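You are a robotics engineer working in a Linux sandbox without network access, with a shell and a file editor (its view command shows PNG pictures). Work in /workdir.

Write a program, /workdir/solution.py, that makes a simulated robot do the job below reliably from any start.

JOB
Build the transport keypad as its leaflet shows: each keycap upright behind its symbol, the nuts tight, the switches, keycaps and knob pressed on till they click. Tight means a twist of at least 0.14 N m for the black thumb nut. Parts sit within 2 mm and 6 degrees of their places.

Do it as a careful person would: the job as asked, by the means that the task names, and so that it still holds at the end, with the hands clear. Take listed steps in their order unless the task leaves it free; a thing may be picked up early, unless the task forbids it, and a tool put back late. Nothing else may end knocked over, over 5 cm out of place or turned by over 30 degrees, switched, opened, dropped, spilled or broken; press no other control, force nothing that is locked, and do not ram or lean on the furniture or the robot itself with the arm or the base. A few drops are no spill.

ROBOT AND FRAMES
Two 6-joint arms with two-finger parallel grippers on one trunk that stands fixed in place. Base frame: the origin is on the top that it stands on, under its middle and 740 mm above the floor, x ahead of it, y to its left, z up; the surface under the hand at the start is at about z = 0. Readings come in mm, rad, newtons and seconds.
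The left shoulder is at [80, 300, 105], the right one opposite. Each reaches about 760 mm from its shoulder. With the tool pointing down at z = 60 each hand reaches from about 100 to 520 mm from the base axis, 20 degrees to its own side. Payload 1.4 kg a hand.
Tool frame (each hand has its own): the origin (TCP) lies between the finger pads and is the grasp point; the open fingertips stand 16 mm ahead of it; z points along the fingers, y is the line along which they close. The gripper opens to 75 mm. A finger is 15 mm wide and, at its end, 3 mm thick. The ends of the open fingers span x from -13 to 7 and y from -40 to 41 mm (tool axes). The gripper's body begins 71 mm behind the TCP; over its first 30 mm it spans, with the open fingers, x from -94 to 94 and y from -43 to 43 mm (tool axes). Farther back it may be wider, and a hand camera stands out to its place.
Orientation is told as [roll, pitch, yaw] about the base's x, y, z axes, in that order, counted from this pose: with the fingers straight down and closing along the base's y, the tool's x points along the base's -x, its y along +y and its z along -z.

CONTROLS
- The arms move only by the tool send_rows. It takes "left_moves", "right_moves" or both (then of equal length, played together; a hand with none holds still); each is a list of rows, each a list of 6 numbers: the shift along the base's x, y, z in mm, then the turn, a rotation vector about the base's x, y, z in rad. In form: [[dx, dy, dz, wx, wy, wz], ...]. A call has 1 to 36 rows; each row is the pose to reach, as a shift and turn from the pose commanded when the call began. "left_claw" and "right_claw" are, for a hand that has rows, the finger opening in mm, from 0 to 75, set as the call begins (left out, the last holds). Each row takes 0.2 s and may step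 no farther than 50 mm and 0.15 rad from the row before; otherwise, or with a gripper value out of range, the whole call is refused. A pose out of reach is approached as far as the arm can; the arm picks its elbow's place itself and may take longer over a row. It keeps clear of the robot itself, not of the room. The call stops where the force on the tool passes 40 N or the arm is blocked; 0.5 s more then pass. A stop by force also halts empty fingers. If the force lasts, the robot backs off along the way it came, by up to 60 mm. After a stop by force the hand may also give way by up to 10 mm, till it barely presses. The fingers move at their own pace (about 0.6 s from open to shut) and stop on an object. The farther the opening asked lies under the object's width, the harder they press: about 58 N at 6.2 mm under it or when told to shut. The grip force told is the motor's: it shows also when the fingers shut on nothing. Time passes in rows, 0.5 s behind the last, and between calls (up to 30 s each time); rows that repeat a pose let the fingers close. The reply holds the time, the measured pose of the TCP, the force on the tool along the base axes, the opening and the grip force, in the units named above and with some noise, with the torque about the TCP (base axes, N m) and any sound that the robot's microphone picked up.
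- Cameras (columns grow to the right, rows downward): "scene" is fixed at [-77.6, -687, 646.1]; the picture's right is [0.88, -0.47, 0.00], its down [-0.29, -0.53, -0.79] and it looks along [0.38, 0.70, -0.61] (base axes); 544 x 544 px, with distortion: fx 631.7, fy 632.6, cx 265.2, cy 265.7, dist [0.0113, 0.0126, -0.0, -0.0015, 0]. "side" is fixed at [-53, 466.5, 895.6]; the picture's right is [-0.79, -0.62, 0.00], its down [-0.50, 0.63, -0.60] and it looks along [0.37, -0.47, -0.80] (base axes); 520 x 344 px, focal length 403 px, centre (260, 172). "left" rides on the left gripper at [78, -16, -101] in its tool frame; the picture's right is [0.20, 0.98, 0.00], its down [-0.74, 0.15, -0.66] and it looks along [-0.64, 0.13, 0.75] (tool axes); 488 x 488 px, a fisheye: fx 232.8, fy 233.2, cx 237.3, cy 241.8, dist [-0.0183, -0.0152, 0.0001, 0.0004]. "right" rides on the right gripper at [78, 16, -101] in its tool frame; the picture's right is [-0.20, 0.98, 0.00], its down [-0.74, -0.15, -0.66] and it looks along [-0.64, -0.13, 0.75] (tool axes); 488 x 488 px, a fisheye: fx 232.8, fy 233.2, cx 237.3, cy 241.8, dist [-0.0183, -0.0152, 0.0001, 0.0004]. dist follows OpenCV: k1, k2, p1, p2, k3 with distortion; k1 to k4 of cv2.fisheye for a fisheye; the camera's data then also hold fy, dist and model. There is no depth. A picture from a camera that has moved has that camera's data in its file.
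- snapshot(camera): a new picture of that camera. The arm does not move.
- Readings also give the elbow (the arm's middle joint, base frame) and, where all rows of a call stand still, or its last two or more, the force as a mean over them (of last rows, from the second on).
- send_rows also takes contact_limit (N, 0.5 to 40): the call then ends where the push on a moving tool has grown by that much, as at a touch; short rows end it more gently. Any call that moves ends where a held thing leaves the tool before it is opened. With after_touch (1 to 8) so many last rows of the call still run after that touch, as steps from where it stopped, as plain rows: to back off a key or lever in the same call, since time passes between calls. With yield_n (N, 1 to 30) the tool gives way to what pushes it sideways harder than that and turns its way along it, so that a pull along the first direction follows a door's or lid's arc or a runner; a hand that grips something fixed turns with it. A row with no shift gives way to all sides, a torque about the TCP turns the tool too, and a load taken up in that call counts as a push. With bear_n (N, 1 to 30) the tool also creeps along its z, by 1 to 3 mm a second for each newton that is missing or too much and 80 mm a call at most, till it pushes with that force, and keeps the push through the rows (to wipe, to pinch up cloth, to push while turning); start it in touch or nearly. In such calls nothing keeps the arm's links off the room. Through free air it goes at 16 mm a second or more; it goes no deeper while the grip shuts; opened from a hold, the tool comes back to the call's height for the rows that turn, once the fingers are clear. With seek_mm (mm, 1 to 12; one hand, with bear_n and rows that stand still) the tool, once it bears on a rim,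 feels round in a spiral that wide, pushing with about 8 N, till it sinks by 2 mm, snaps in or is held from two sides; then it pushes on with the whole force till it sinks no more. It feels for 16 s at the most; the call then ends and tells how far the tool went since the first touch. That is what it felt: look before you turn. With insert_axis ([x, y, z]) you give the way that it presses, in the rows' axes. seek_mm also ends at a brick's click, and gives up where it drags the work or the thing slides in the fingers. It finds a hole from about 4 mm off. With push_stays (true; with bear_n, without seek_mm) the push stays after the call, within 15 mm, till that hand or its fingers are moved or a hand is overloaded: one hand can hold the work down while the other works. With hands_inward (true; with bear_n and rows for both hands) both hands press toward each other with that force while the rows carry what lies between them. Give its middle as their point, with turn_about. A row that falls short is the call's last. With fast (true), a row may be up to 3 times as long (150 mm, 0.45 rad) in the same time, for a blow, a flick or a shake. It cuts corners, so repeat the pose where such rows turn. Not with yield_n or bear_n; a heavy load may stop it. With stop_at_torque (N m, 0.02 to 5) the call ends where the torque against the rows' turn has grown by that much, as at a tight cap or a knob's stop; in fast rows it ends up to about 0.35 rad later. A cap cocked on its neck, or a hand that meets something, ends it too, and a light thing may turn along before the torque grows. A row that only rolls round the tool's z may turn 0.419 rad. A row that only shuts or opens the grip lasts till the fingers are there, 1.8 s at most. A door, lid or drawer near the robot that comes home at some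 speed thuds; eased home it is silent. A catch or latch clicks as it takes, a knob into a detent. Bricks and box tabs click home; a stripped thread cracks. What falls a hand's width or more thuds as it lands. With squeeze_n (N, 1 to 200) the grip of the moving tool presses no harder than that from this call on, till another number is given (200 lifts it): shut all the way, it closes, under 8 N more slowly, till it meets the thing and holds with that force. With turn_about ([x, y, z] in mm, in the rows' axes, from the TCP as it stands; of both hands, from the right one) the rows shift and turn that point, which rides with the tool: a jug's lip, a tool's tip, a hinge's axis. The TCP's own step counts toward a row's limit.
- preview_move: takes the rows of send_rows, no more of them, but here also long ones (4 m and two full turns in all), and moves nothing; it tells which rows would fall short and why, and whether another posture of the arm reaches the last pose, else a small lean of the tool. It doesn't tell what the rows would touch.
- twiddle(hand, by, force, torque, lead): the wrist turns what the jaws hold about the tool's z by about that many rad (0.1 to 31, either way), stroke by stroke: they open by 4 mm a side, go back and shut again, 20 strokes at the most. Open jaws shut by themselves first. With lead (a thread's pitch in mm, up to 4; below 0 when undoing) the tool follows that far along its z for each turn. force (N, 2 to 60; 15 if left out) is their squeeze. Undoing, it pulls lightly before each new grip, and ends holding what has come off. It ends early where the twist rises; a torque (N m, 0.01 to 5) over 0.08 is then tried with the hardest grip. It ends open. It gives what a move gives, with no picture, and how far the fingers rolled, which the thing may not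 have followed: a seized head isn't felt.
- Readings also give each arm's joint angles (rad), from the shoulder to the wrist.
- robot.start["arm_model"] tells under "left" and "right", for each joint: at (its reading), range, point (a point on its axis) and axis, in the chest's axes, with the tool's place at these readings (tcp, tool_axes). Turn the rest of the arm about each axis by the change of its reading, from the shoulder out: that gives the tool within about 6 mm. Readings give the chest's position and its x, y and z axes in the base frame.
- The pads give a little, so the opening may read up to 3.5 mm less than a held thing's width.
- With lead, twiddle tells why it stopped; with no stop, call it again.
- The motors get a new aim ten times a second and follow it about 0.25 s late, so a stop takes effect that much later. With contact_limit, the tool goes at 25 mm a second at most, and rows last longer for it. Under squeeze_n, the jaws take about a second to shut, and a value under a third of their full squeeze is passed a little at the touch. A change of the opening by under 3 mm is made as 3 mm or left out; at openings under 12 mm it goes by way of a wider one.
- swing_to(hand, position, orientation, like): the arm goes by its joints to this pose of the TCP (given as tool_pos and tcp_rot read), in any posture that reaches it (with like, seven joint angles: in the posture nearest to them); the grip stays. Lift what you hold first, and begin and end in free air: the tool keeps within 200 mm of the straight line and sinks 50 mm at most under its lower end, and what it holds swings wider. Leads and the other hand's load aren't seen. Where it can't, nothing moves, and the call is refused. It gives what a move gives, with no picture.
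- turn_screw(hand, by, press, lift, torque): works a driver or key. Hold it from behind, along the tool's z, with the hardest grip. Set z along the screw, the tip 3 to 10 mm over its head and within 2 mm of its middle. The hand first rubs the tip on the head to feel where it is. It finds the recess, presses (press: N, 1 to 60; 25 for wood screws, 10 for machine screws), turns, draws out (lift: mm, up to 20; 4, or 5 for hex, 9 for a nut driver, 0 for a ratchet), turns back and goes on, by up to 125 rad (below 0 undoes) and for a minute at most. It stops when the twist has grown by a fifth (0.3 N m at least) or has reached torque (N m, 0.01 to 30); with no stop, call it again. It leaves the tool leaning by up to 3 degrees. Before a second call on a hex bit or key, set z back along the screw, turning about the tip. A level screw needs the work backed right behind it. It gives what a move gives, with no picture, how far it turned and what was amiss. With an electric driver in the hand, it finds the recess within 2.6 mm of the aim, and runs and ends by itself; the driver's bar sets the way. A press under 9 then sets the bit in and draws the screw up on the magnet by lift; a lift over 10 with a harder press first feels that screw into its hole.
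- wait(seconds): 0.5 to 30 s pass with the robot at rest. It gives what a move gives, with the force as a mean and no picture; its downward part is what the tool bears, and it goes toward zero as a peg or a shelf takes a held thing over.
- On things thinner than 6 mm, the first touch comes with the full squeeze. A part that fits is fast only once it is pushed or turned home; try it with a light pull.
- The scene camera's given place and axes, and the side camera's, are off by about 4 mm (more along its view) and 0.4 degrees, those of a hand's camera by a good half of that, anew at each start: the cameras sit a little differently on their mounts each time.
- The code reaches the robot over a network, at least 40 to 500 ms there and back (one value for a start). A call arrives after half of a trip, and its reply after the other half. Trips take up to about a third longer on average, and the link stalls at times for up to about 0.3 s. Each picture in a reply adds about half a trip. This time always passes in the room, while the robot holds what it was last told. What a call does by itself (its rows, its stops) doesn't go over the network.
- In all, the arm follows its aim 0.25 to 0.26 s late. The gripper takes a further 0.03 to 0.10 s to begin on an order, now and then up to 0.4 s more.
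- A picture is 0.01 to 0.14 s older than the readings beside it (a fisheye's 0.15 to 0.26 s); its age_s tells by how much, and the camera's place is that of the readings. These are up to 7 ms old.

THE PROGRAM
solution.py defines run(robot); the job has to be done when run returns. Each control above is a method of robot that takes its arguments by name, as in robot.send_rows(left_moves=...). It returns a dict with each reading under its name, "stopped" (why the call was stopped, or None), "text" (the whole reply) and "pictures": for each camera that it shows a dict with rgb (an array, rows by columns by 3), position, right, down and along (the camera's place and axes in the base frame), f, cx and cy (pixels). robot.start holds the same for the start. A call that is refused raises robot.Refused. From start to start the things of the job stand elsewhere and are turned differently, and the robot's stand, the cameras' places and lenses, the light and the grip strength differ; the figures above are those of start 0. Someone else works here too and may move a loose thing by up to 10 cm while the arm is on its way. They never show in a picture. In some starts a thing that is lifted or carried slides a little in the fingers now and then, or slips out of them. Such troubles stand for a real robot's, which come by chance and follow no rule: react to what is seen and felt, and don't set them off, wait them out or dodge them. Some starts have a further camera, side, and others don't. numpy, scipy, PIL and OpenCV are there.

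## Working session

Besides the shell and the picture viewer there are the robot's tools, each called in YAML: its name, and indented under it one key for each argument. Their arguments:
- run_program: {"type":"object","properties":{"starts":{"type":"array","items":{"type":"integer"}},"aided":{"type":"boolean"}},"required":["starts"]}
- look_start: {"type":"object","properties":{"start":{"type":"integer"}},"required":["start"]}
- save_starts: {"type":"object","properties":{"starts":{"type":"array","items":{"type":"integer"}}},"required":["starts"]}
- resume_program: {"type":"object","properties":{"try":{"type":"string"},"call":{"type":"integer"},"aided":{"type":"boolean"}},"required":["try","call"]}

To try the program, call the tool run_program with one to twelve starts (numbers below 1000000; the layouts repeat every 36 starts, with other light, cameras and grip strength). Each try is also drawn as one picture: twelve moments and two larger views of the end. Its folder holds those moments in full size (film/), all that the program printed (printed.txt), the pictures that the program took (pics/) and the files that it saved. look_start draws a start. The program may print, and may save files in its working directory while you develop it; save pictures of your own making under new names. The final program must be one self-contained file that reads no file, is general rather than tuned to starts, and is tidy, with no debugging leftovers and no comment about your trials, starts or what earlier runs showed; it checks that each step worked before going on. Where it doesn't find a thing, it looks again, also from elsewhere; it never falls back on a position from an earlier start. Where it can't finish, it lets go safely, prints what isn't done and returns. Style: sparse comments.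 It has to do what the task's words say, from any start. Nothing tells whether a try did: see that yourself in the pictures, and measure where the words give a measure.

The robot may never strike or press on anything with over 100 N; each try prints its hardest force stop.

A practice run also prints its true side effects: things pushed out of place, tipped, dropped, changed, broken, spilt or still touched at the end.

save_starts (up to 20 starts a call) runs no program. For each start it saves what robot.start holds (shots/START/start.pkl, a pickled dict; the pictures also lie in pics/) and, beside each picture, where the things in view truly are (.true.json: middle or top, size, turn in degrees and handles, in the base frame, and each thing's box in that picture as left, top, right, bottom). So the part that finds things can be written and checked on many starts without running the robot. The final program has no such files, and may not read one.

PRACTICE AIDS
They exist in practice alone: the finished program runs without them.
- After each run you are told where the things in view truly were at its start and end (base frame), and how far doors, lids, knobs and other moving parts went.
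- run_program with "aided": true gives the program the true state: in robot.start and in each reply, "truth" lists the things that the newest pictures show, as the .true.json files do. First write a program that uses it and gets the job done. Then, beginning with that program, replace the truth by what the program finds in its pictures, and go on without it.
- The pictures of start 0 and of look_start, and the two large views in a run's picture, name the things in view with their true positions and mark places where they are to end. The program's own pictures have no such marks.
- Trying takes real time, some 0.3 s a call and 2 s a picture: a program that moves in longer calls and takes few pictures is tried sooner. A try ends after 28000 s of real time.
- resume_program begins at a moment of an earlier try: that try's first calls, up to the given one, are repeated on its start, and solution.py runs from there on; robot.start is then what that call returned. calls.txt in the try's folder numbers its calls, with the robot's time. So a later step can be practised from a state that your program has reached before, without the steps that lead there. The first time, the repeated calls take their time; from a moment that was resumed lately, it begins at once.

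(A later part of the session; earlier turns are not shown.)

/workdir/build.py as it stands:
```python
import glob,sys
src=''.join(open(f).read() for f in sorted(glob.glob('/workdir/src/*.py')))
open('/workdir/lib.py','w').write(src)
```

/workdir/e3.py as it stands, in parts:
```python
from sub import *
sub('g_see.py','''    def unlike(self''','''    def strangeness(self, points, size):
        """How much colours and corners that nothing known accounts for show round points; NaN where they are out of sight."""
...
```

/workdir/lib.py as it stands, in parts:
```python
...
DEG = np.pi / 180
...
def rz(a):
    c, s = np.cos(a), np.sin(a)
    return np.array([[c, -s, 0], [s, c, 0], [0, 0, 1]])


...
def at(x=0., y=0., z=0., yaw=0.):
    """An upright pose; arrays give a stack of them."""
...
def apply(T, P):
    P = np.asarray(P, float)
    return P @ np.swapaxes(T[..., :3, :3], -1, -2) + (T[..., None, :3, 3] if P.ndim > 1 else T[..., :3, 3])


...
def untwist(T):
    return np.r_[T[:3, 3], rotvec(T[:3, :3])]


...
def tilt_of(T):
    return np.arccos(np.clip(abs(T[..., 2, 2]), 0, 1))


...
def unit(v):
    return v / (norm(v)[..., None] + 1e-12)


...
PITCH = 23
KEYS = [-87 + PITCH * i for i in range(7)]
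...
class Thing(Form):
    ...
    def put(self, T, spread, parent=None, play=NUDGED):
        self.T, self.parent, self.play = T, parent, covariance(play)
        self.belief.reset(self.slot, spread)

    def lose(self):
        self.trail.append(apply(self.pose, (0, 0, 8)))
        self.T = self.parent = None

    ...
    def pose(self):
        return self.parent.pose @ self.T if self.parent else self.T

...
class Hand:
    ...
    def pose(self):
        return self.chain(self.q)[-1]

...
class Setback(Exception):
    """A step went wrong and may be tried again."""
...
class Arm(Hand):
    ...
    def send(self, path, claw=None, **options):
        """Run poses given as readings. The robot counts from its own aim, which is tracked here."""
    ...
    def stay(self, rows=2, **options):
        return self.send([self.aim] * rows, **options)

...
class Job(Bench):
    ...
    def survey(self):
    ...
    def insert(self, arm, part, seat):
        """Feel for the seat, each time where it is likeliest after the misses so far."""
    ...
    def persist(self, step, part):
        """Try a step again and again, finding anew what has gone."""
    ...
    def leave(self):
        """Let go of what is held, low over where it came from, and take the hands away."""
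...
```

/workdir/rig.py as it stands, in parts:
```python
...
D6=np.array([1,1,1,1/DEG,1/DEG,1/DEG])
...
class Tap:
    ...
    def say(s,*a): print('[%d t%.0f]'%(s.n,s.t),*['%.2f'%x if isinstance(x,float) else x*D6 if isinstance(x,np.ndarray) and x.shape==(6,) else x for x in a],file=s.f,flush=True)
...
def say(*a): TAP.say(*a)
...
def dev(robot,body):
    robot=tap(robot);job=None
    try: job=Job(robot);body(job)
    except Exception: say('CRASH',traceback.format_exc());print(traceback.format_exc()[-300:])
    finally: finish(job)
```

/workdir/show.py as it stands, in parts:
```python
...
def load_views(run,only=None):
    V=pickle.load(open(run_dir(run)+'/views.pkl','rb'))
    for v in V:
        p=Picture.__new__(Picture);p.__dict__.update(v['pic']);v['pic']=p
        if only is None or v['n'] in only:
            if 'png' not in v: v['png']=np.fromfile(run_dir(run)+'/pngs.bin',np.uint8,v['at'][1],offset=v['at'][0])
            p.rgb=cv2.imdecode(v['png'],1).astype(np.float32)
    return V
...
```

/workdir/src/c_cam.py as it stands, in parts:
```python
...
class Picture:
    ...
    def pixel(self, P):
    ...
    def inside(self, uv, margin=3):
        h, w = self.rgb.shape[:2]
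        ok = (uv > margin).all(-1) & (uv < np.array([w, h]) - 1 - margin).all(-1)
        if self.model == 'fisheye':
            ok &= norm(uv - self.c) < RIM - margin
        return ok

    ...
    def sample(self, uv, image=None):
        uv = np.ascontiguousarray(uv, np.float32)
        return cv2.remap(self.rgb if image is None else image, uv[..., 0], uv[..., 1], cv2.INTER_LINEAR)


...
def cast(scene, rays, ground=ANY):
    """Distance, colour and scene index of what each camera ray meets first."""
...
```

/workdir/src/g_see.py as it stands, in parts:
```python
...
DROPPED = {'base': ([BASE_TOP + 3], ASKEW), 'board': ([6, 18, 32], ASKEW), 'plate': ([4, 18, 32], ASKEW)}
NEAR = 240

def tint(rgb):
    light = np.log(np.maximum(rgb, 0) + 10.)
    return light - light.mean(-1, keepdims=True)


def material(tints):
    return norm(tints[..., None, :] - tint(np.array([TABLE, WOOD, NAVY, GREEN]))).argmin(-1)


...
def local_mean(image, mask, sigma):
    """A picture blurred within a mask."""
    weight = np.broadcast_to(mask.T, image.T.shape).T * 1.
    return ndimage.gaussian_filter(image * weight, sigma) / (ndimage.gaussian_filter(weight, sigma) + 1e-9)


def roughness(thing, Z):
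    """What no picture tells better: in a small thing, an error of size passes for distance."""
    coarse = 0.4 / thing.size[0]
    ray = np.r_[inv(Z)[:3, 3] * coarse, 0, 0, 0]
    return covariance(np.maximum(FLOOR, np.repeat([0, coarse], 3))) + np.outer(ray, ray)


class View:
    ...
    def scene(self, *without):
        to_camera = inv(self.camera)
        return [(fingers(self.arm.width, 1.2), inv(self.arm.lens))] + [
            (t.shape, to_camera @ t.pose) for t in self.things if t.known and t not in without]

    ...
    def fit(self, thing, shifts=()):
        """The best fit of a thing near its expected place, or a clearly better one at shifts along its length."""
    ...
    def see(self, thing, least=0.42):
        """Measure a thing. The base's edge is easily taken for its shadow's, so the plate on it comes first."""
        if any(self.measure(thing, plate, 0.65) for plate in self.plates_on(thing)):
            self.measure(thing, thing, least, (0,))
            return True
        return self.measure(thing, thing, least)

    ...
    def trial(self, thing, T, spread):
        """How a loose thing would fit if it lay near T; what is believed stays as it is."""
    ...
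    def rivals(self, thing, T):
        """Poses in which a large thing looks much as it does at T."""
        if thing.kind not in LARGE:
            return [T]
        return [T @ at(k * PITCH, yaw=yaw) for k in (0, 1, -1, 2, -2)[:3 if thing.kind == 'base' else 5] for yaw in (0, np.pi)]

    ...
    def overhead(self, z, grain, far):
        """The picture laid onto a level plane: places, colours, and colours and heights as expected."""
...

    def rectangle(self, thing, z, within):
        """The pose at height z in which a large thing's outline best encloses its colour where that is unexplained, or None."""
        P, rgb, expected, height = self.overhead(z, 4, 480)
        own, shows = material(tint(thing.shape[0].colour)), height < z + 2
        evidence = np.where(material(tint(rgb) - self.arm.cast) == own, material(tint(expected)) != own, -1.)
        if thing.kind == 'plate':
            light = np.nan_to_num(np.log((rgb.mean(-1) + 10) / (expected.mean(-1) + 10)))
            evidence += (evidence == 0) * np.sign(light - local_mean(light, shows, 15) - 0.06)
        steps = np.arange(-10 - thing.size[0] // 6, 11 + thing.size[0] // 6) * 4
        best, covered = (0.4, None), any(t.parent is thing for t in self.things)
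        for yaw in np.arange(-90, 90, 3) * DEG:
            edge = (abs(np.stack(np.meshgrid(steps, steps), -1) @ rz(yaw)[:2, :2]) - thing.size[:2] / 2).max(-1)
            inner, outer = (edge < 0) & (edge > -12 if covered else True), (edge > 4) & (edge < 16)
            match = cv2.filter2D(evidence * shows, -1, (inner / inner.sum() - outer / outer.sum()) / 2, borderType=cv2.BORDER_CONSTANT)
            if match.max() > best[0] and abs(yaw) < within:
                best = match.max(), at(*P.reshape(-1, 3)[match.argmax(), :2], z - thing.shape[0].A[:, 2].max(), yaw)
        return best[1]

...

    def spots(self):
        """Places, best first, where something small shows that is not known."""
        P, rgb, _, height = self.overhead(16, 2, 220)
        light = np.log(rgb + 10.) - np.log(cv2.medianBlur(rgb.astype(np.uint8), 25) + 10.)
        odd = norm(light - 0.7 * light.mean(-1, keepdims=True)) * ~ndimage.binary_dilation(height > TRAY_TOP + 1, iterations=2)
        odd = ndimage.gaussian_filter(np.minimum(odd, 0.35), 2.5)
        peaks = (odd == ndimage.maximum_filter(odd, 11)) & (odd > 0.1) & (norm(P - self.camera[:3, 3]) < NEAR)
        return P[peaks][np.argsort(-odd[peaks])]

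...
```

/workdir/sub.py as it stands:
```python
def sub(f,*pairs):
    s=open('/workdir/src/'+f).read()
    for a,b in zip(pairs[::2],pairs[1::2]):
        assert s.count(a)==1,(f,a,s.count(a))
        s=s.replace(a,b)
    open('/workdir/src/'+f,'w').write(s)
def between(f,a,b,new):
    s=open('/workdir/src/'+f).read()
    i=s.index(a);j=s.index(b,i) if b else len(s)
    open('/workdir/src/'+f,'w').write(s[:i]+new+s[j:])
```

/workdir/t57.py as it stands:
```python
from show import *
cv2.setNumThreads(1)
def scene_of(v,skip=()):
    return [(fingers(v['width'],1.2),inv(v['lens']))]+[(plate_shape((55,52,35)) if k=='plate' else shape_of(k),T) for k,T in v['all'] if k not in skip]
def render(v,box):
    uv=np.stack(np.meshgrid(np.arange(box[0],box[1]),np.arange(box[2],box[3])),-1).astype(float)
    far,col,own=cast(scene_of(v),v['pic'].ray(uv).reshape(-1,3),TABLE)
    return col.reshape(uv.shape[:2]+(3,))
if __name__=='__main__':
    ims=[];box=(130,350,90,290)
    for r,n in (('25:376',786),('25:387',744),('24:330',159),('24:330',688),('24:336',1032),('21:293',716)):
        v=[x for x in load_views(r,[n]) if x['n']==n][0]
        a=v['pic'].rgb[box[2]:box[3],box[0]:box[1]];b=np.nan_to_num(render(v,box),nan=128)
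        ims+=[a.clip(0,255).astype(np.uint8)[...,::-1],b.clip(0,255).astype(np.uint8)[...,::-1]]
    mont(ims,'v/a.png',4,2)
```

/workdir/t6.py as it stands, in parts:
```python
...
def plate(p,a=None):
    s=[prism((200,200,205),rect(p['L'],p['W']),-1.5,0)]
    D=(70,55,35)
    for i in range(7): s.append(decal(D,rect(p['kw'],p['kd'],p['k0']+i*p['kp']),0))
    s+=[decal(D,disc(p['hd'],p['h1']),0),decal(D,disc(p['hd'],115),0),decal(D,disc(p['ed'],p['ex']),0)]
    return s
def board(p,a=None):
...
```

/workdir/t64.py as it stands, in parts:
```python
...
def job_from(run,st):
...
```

View /workdir/v/a.png

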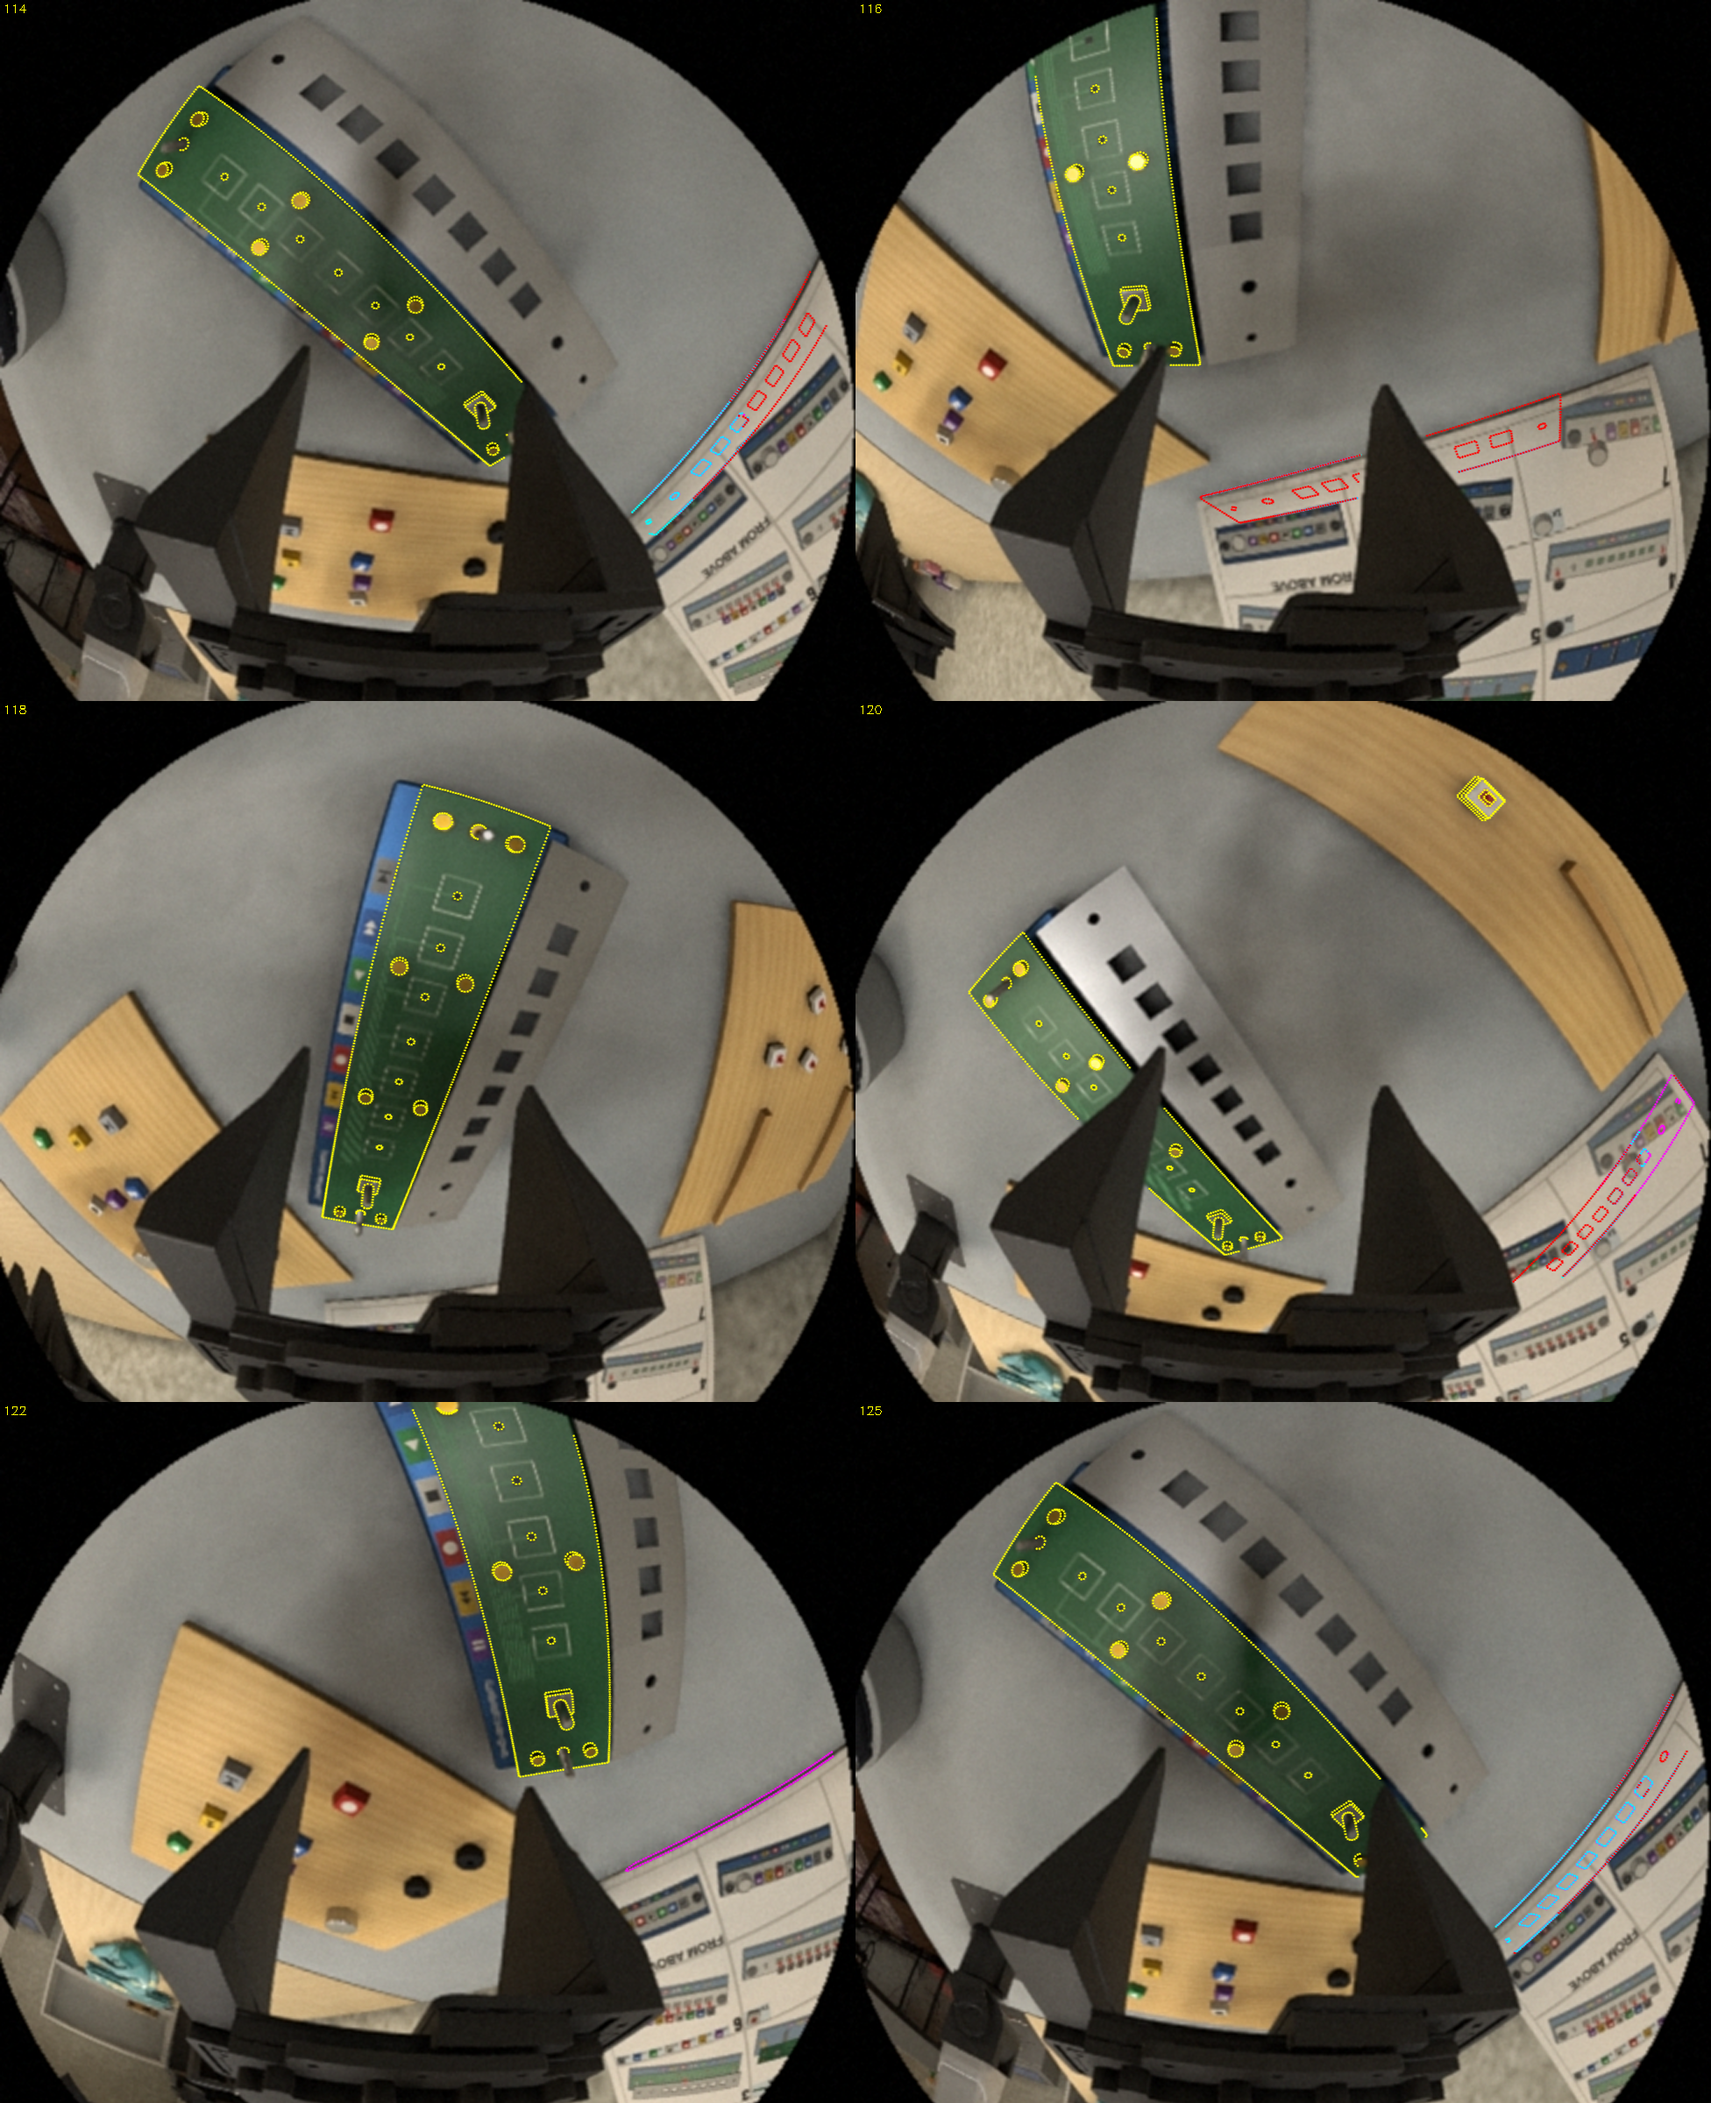

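```bash
cd /workdir && cp -r src src_028b && cat > e1.py <<'EOF'
from sub import *
between('g_see.py','    def rectangle(self, thing, z, within):','    def spots(self):','''    def outlines(self, thing, z, within):
        """Poses at height z in which a large thing encloses its colour where that is unexplained, or its holes the dark."""
        P, rgb, expected, height = self.overhead(z, 3, 450)
        own, shows = material(tint(thing.shape[0].colour)), height < z + 2
        colour = np.where(material(tint(rgb) - self.arm.cast) == own, material(tint(expected)) != own, -1.)
        covered = any(t.parent is thing for t in self.things)
        found = [enclose(colour * shows, [0], thing.size[:2], (-12 if covered else -200, 0, 4, 16), within)]
        if thing.kind == 'plate':
            light = np.nan_to_num(np.log((rgb.mean(-1) + 10) / (expected.mean(-1) + 10)))
            found.append(enclose(np.tanh((local_mean(light, shows, 4) - light) / 0.06) * shows, KEYS, 14, (-7, -1, 1, 7), within))
        return [at(*P.reshape(-1, 3)[k, :2], z - thing.shape[0].A[:, 2].max(), yaw) for match, k, yaw in found if match > 0.4]

    def looks_like(self, thing):
        """Whether a large thing's face shows in its own colour."""
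        Z = inv(self.camera) @ thing.pose
        x, y = np.meshgrid(*[np.linspace(-0.45, 0.45, 12) * side for side in thing.size[:2]])
        rays = unit(apply(Z, np.stack([x, y, 0 * x + thing.shape[0].A[:, 2].max()], -1)))
        uv, face = self.pic.pixel(rays), thing.shape[0].colours[-1]
        shows = (cast([(thing.shape, Z), *self.scene(thing)], rays.reshape(-1, 3))[1] == face).all(-1) & self.pic.inside(uv).ravel()
        own = material(tint(self.pic.sample(uv)) - self.arm.cast).ravel() == material(tint(face))
        return own[shows].sum() > 0.5 * shows.sum() and tilt_of(thing.pose) < 0.8

    def find_large(self, thing, heights, spread, within=np.inf):
        poses = [T for z in heights for guess in self.outlines(thing, z, within) for T in self.rivals(thing, guess)]
        if poses:
            thing.put(max(poses, key=lambda T: self.trial(thing, T, spread).count), spread)
            if not (self.see(thing, 0.55) and self.looks_like(thing)):
                thing.T = None

''')
sub('g_see.py','''def roughness(thing, Z):''','''def enclose(evidence, centres, size, bands, within):
    """Match, cell and turn of the row of boxes with the most evidence in a band inside their edges and the least in one outside."""
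    steps = 3 * np.arange(-75, 76)
    best = 0, 0, 0
    for yaw in np.arange(0, 2 * np.pi if len(centres) > 1 else np.pi, 3 * DEG) - np.pi / 2:
        if abs(yaw) < within:
            Q = np.stack(np.meshgrid(steps, steps), -1) @ rz(yaw)[:2, :2]
            edge = np.min([(abs(Q - (x, 0)) - np.divide(size, 2)).max(-1) for x in centres], 0)
            inner, outer = ((edge > low) & (edge < high) for low, high in np.reshape(bands, (2, 2)))
            match = cv2.filter2D(evidence, -1, (inner / inner.sum() - outer / outer.sum()) / 2, borderType=cv2.BORDER_CONSTANT)
            best = max(best, (match.max(), match.argmax(), yaw))
    return best


def roughness(thing, Z):''')
EOF
python3 e1.py && python3 build.py && cat > t66.py <<'EOF'
from t57 import *
import time
from t64 import job_from
job=job_from(28,421);V={v['n']:v for v in load_views('28:421',range(113,130))}
class Off(View):
    camera=property(lambda s:s.C)
enc=lib.enclose
def enc2(*a):
    r=enc(*a);print('   match %.2f'%r[0],end='');return r
lib.enclose=enc2
for n in(114,116,118,120,122,125,127,129):
    v=V[n];arm=job.arms[v['name']=='right'];arm.width=v['width'];arm.cast=v['cast'];A=dict(v['all'])
    job.base.put(v['C']@A['base'],(.3,)*3+(.003,)*3);job.board.put(inv(A['base'])@A['board'],(.3,)*3+(.003,)*3,job.base);job.plate.T=None
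    job.base.belief.P[arm.slot]*=0;job.base.belief.P[:,arm.slot]*=0
    w=Off(arm,job.things,v['pic']);w.C=v['C'];t0=time.time();w.find_large(job.plate,*DROPPED['plate'])
    print('\n',n,job.plate.T is not None and ((untwist(inv(job.base.T)@job.plate.T)*D6).round(),w.fit(job.plate)[1].score),'%.1fs'%(time.time()-t0))
EOF
python3 t66.py
```

```text
   match 0.06   match 0.89   match 0.13   match 0.58   match 0.20   match 0.57
 114 (array([  4.,  52.,  10., -19.,  -0.,  -0.]), np.float64(0.699908796541918)) 11.4s
   match 0.05   match 0.65   match 0.20   match 0.62   match 0.21   match 0.62
 116 (array([  4.,  52.,  10., -19.,   0.,  -0.]), np.float64(0.7802730109268596)) 9.4s
   match 0.08   match 0.89   match 0.22   match 0.64   match 0.23   match 0.54
 118 (array([  4.,  52.,  10., -22.,  -0.,  -0.]), np.float64(0.7034952926637505)) 10.1s
   match 0.06   match 0.91   match 0.22   match 0.76   match 0.25   match 0.57
 120 (array([  4.,  52.,  10., -24.,   0.,  -0.]), np.float64(0.8482021856092533)) 9.0s
   match 0.05   match 0.57   match 0.24   match 0.60   match 0.22   match 0.57
 122 False 7.5s
   match 0.07   match 0.86   match 0.12   match 0.58   match 0.19   match 0.60
 125 (array([  4.,  52.,  10., -19.,  -0.,  -0.]), np.float64(0.7167281631271276)) 10.6s
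   match 0.05   match 0.66   match 0.19   match 0.61   match 0.20   match 0.58
 127 (array([  4.,  52.,  10., -19.,   0.,  -0.]), np.float64(0.7800989134607076)) 7.8s
   match 0.08   match 0.86   match 0.21   match 0.63   match 0.24   match 0.52
 129 (array([  4.,  52.,   9., -22.,  -0.,  -0.]), np.float64(0.7127273675099131)) 8.4s
```

```bash
cd /workdir && cat rp.py; cat st.sh sel.sh; nproc; free -g | head -2; ls runs | sed 's/_.*//' | uniq -c | tail -8; df -h . | tail -1
```

```text
# rp.py RUN START... : replay the survey's pictures through the present code; logs in /tmp/rp/START/out.txt
import rig
from rig import *
from show import load_views,run_dir
from ev import compare
class FR: Refused=Exception
first=True
def replay(run,st):
    global first
    V=[v for v in load_views(f'{run}:{st}')];r=FR();r.start=pickle.load(open(run_dir(f'{run}:{st}')+'/calls.pkl','rb'))[0][2]
    os.makedirs(f'/tmp/rp/{st}',exist_ok=True);os.chdir(f'/tmp/rp/{st}');rig.VIEWS.clear()
    if first: tap(r);first=False
    else: rig.TAP=Tap(r)
    job=Job(r);V=[v for k,v in enumerate(V) if k not in(0,4)][:18];t0=time.process_time()
    def picture(arm):
        v=V.pop(0);assert v['name']==arm.name;arm.follow(v['read']);arm.play=v['play'];arm.width=v['width'];rig.TAP.n=v['n'];return v['pic']
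    def visit(point,roll=0,arms=None):
        if not V: raise StopIteration
        return View(job.arms[V[0]['name']=='right'],job.things)
    Arm.picture=picture;Arm.move=lambda *a,**k:None;job.visit=visit
    try: job.survey()
    except StopIteration: pass
    print(st,st%36,compare(st,[(t.kind,t.T) for t in job.things[2:]]),'%.0fs'%(time.process_time()-t0),flush=True)
    del job.visit;save('job',job);finish(job);return job
if __name__=='__main__':
    for st in sys.argv[2:]: replay(int(sys.argv[1]),int(st))
#!/bin/bash
# st.sh RUN : setbacks per start
for d in runs/$1_start*; do echo ${d#*start} $(grep -h '!!\|STUCK\|CRASH' $d/out.txt | sed 's/; trying again//; s/ t[0-9]*\] !! the//; s/\[//' | cut -c1-60 | tr '\n' ';' | cut -c1-${2:-330}); done
#!/bin/bash
# sel.sh RUN START FROM TO [WIDTH]
awk -F'[][ ]' -v a=$3 -v b=$4 '$2>=a&&$2<=b' /workdir/runs/$1_start$2/out.txt | sed 's/  */ /g; s/ [0-9.]*s$//' | cut -c1-${5:-190}
2
               total        used        free      shared  buff/cache   available
Mem:               3           0           3           0           0           3
     12 021
      2 022
      3 023
      4 024
     12 025
      2 026
      3 027
     12 028
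/dev/vda        252G  9.7G   72G  12% /
```

```bash
cd /workdir && cat > e1.py <<'EOF'
from sub import *
between('g_see.py','def enclose(','def roughness(','''def enclose(evidence, centres, size, bands, within):
    """Match, cell and turn of the row of boxes with the most evidence in a band inside their edges and the least in one outside."""
    half = int(np.hypot(*np.add(size, (2 * max(np.abs(centres)) + 32, 32))) / 2 / GRAIN)
    Q = np.stack(np.meshgrid(*[GRAIN * np.arange(-half, half + 1)] * 2), -1)
    edge = np.min([(abs(Q - (x, 0)) - np.divide(size, 2)).max(-1) for x in centres], 0)
    inner, outer = ((edge > low) & (edge < high) for low, high in bands)
    kernel, best = np.float32(inner / inner.sum() - outer / outer.sum()) / 2, (0, 0, 0)
    for yaw in np.arange(-90, 90, 3):
        if abs(yaw * DEG) < within:
            turned = cv2.warpAffine(kernel, cv2.getRotationMatrix2D((half, half), -float(yaw), 1), kernel.shape)
            match = cv2.filter2D(np.float32(evidence), -1, turned, borderType=cv2.BORDER_CONSTANT)
            best = max(best, (match.max(), match.argmax(), yaw * DEG))
    return best


''')
between('g_see.py','    def outlines(self','    def looks_like(','''    def outlines(self, thing, z, within):
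        """Poses at height z in which a large thing encloses its colour where that is unexplained, or its holes the dark."""
        P, rgb, expected, height = self.overhead(z, GRAIN, 480)
        own, shows = material(tint(thing.shape[0].colour)), height < z + 2
        colour = np.where(material(tint(rgb) - self.arm.cast) == own, material(tint(expected)) != own, -1.)
        covered = any(t.parent is thing for t in self.things)
        found = [(0, *enclose(colour * shows, [0], thing.size[:2], ((-12 if covered else -200, 0), (4, 16)), within))]
        if thing.kind == 'plate':
            light = np.nan_to_num(np.log((rgb.mean(-1) + 10) / (expected.mean(-1) + 10)))
            dark = np.tanh((local_mean(light, shows, 4) - light) / 0.06)
            found.append((KEYS[3], *enclose(dark * shows, np.subtract(KEYS, KEYS[3]), (14, 14), ((-8, -1), (1, 7)), within)))
        top = thing.shape[0].A[:, 2].max()
        return [at(*P.reshape(-1, 3)[k, :2], z - top, yaw) @ at(-x) for x, match, k, yaw in found if match > 0.4]

''')
sub('g_see.py','NEAR = 240','NEAR, GRAIN = 240, 3.5')
sub('g_see.py',"""        return [T @ at(k * PITCH, yaw=yaw) for k in (0, 1, -1, 2, -2)[:3 if thing.kind == 'base' else 5] for yaw in (0, np.pi)]""",
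"""        about = at(KEYS[3] * (thing.kind == 'plate'))
        return [T @ about @ at(k * PITCH, yaw=yaw) @ inv(about) for k in (0, 1, -1, 2, -2)[:3 if thing.kind == 'base' else 5] for yaw in (0, np.pi)]""")
EOF
python3 e1.py && python3 build.py && python3 t66.py; ls runs | grep 025 | sed 's/.*start//' | tr '\n' ' '
```

```text
   match 0.07   match 0.84   match 0.11   match 0.56   match 0.20   match 0.55
 114 (array([  4.,  52.,  10., -19.,  -0.,  -0.]), np.float64(0.6999785740483497)) 5.8s
   match 0.06   match 0.63   match 0.19   match 0.59   match 0.20   match 0.61
 116 (array([  4.,  52.,  10., -19.,   0.,  -0.]), np.float64(0.7803526714950803)) 5.6s
   match 0.08   match 0.82   match 0.20   match 0.64   match 0.21   match 0.51
 118 (array([  4.,  52.,  10., -22.,  -0.,  -0.]), np.float64(0.7034827786143572)) 7.1s
   match 0.06   match 0.87   match 0.20   match 0.75   match 0.24   match 0.50
 120 (array([  4.,  52.,  10., -24.,   0.,  -0.]), np.float64(0.8480497180270267)) 7.1s
   match 0.05   match 0.55   match 0.23   match 0.58   match 0.22   match 0.57
 122 False 4.7s
   match 0.08   match 0.82   match 0.11   match 0.56   match 0.20   match 0.55
 125 (array([  4.,  52.,  10., -19.,  -0.,  -0.]), np.float64(0.7167747187727815)) 5.7s
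   match 0.06   match 0.61   match 0.18   match 0.60   match 0.19   match 0.59
 127 (array([  4.,  52.,  10., -19.,   0.,  -0.]), np.float64(0.7800706705939551)) 6.6s
   match 0.08   match 0.87   match 0.20   match 0.64   match 0.21   match 0.48
 129 (array([  4.,  52.,   9., -22.,  -0.,  -0.]), np.float64(0.712719736258048)) 5.2s
363 366 367 372 375 376 377 378 381 384 387 393 
```

```bash
cd /workdir && (timeout 570 python3 rp.py 25 363 366 367 372 375 376 > /tmp/a.txt 2>&1 & timeout 570 python3 rp.py 25 377 378 381 384 387 393 > /tmp/b.txt 2>&1; wait; cat /tmp/a.txt /tmp/b.txt | cut -c1-250)
```

```text
363 3 shift L[2. 5.] R[-1. -3.] [] 30s
366 6 shift L[-6. -3.] R[ 2. -2.] [] 28s
367 7 shift L[-7.  2.] R[1. 6.] [] 37s
372 12 shift L[-3. -2.] R[  9. -17.] ['nut d5 y0 t0', 'white d4 y-2 t0'] 28s
375 15 shift L[-4. -0.] R[5. 3.] ['nut d40 y0 t0'] 41s
376 16 shift L[ -0. -12.] R[-2. -1.] ['base d16 y-4 t0', 'board d11 y-3 t-0', 'plate d5 y-4 t0', 'switch d5 y-4 t0', 'switch d5 y-4 t0', 'switch d5 y-4 t0', 'switch d6 y-4 t0'] 34s
377 17 shift L[ 5. -3.] R[ 3. -1.] [] 33s
378 18 shift L[-3. -8.] R[-8.  4.] [] 38s
381 21 shift L[-5.  3.] R[-2.  6.] [] 30s
384 24 shift L[-2. -4.] R[-2. -3.] [] 34s
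387 27 shift L[-8. -0.] R[-9.  3.] [] 42s
393 33 shift L[-6.  7.] R[-5.  8.] [] 35s
```

```bash
cd /workdir && cat > dev_drop3.py <<'EOF'
import sys; sys.path.insert(0,'/workdir')
from rig import *
import rig
Tap.limit=1500
def body(job):
    rng=np.random.default_rng(int(abs(job.arms[0].read[0,3])*100)+int(abs(job.arms[1].read[1,3])*100))
    drops=[job.board,job.plate,job.plate]+[job.base,job.board][rng.integers(2):][:1];force=rng.random()<.45
    say('PLAN',[p.kind for p in drops],force)
    route=job.route
    def route2(arm,goal):
        path=route(arm,goal);part=arm.held
        if part in drops and len(path)>2 and (part is job.base or rng.random()<.7):
            drops.remove(part)
            k=max(int(min(rng.uniform(.2,1.5),1)*len(path)),1);w=arm.width
            arm.send(path[:k]);arm.held=None;part.T,part.parent=arm.pose@part.T,None
            arm.send(path[k:k+1] or path[-1:],claw=min(w+8,75));arm.stay(3,claw=0);p=part.T[:3,3];part.lose()
            say('DROP',part.kind,p.round(),apply(inv(job.base.T),p).round() if job.base.T is not None else '')
            if force and part is not job.base: part.costs=part.costs+8*(part.widths==50)
            raise Setback(f'the {part.kind} slipped out')
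        return path
    job.route=route2
    try:
        job.survey();job.persist(job.set_base,job.base)
        for p in (job.board,job.plate): job.persist(job.mount,p)
    except (Stuck,Setback) as e: say('STUCK',e);print('STUCK',e)
    else: say('BUILT');print('BUILT')
    job.leave()
def run(robot): dev(robot,body)
EOF
cp dev_drop3.py solution.py
```

```text
(no output)
```

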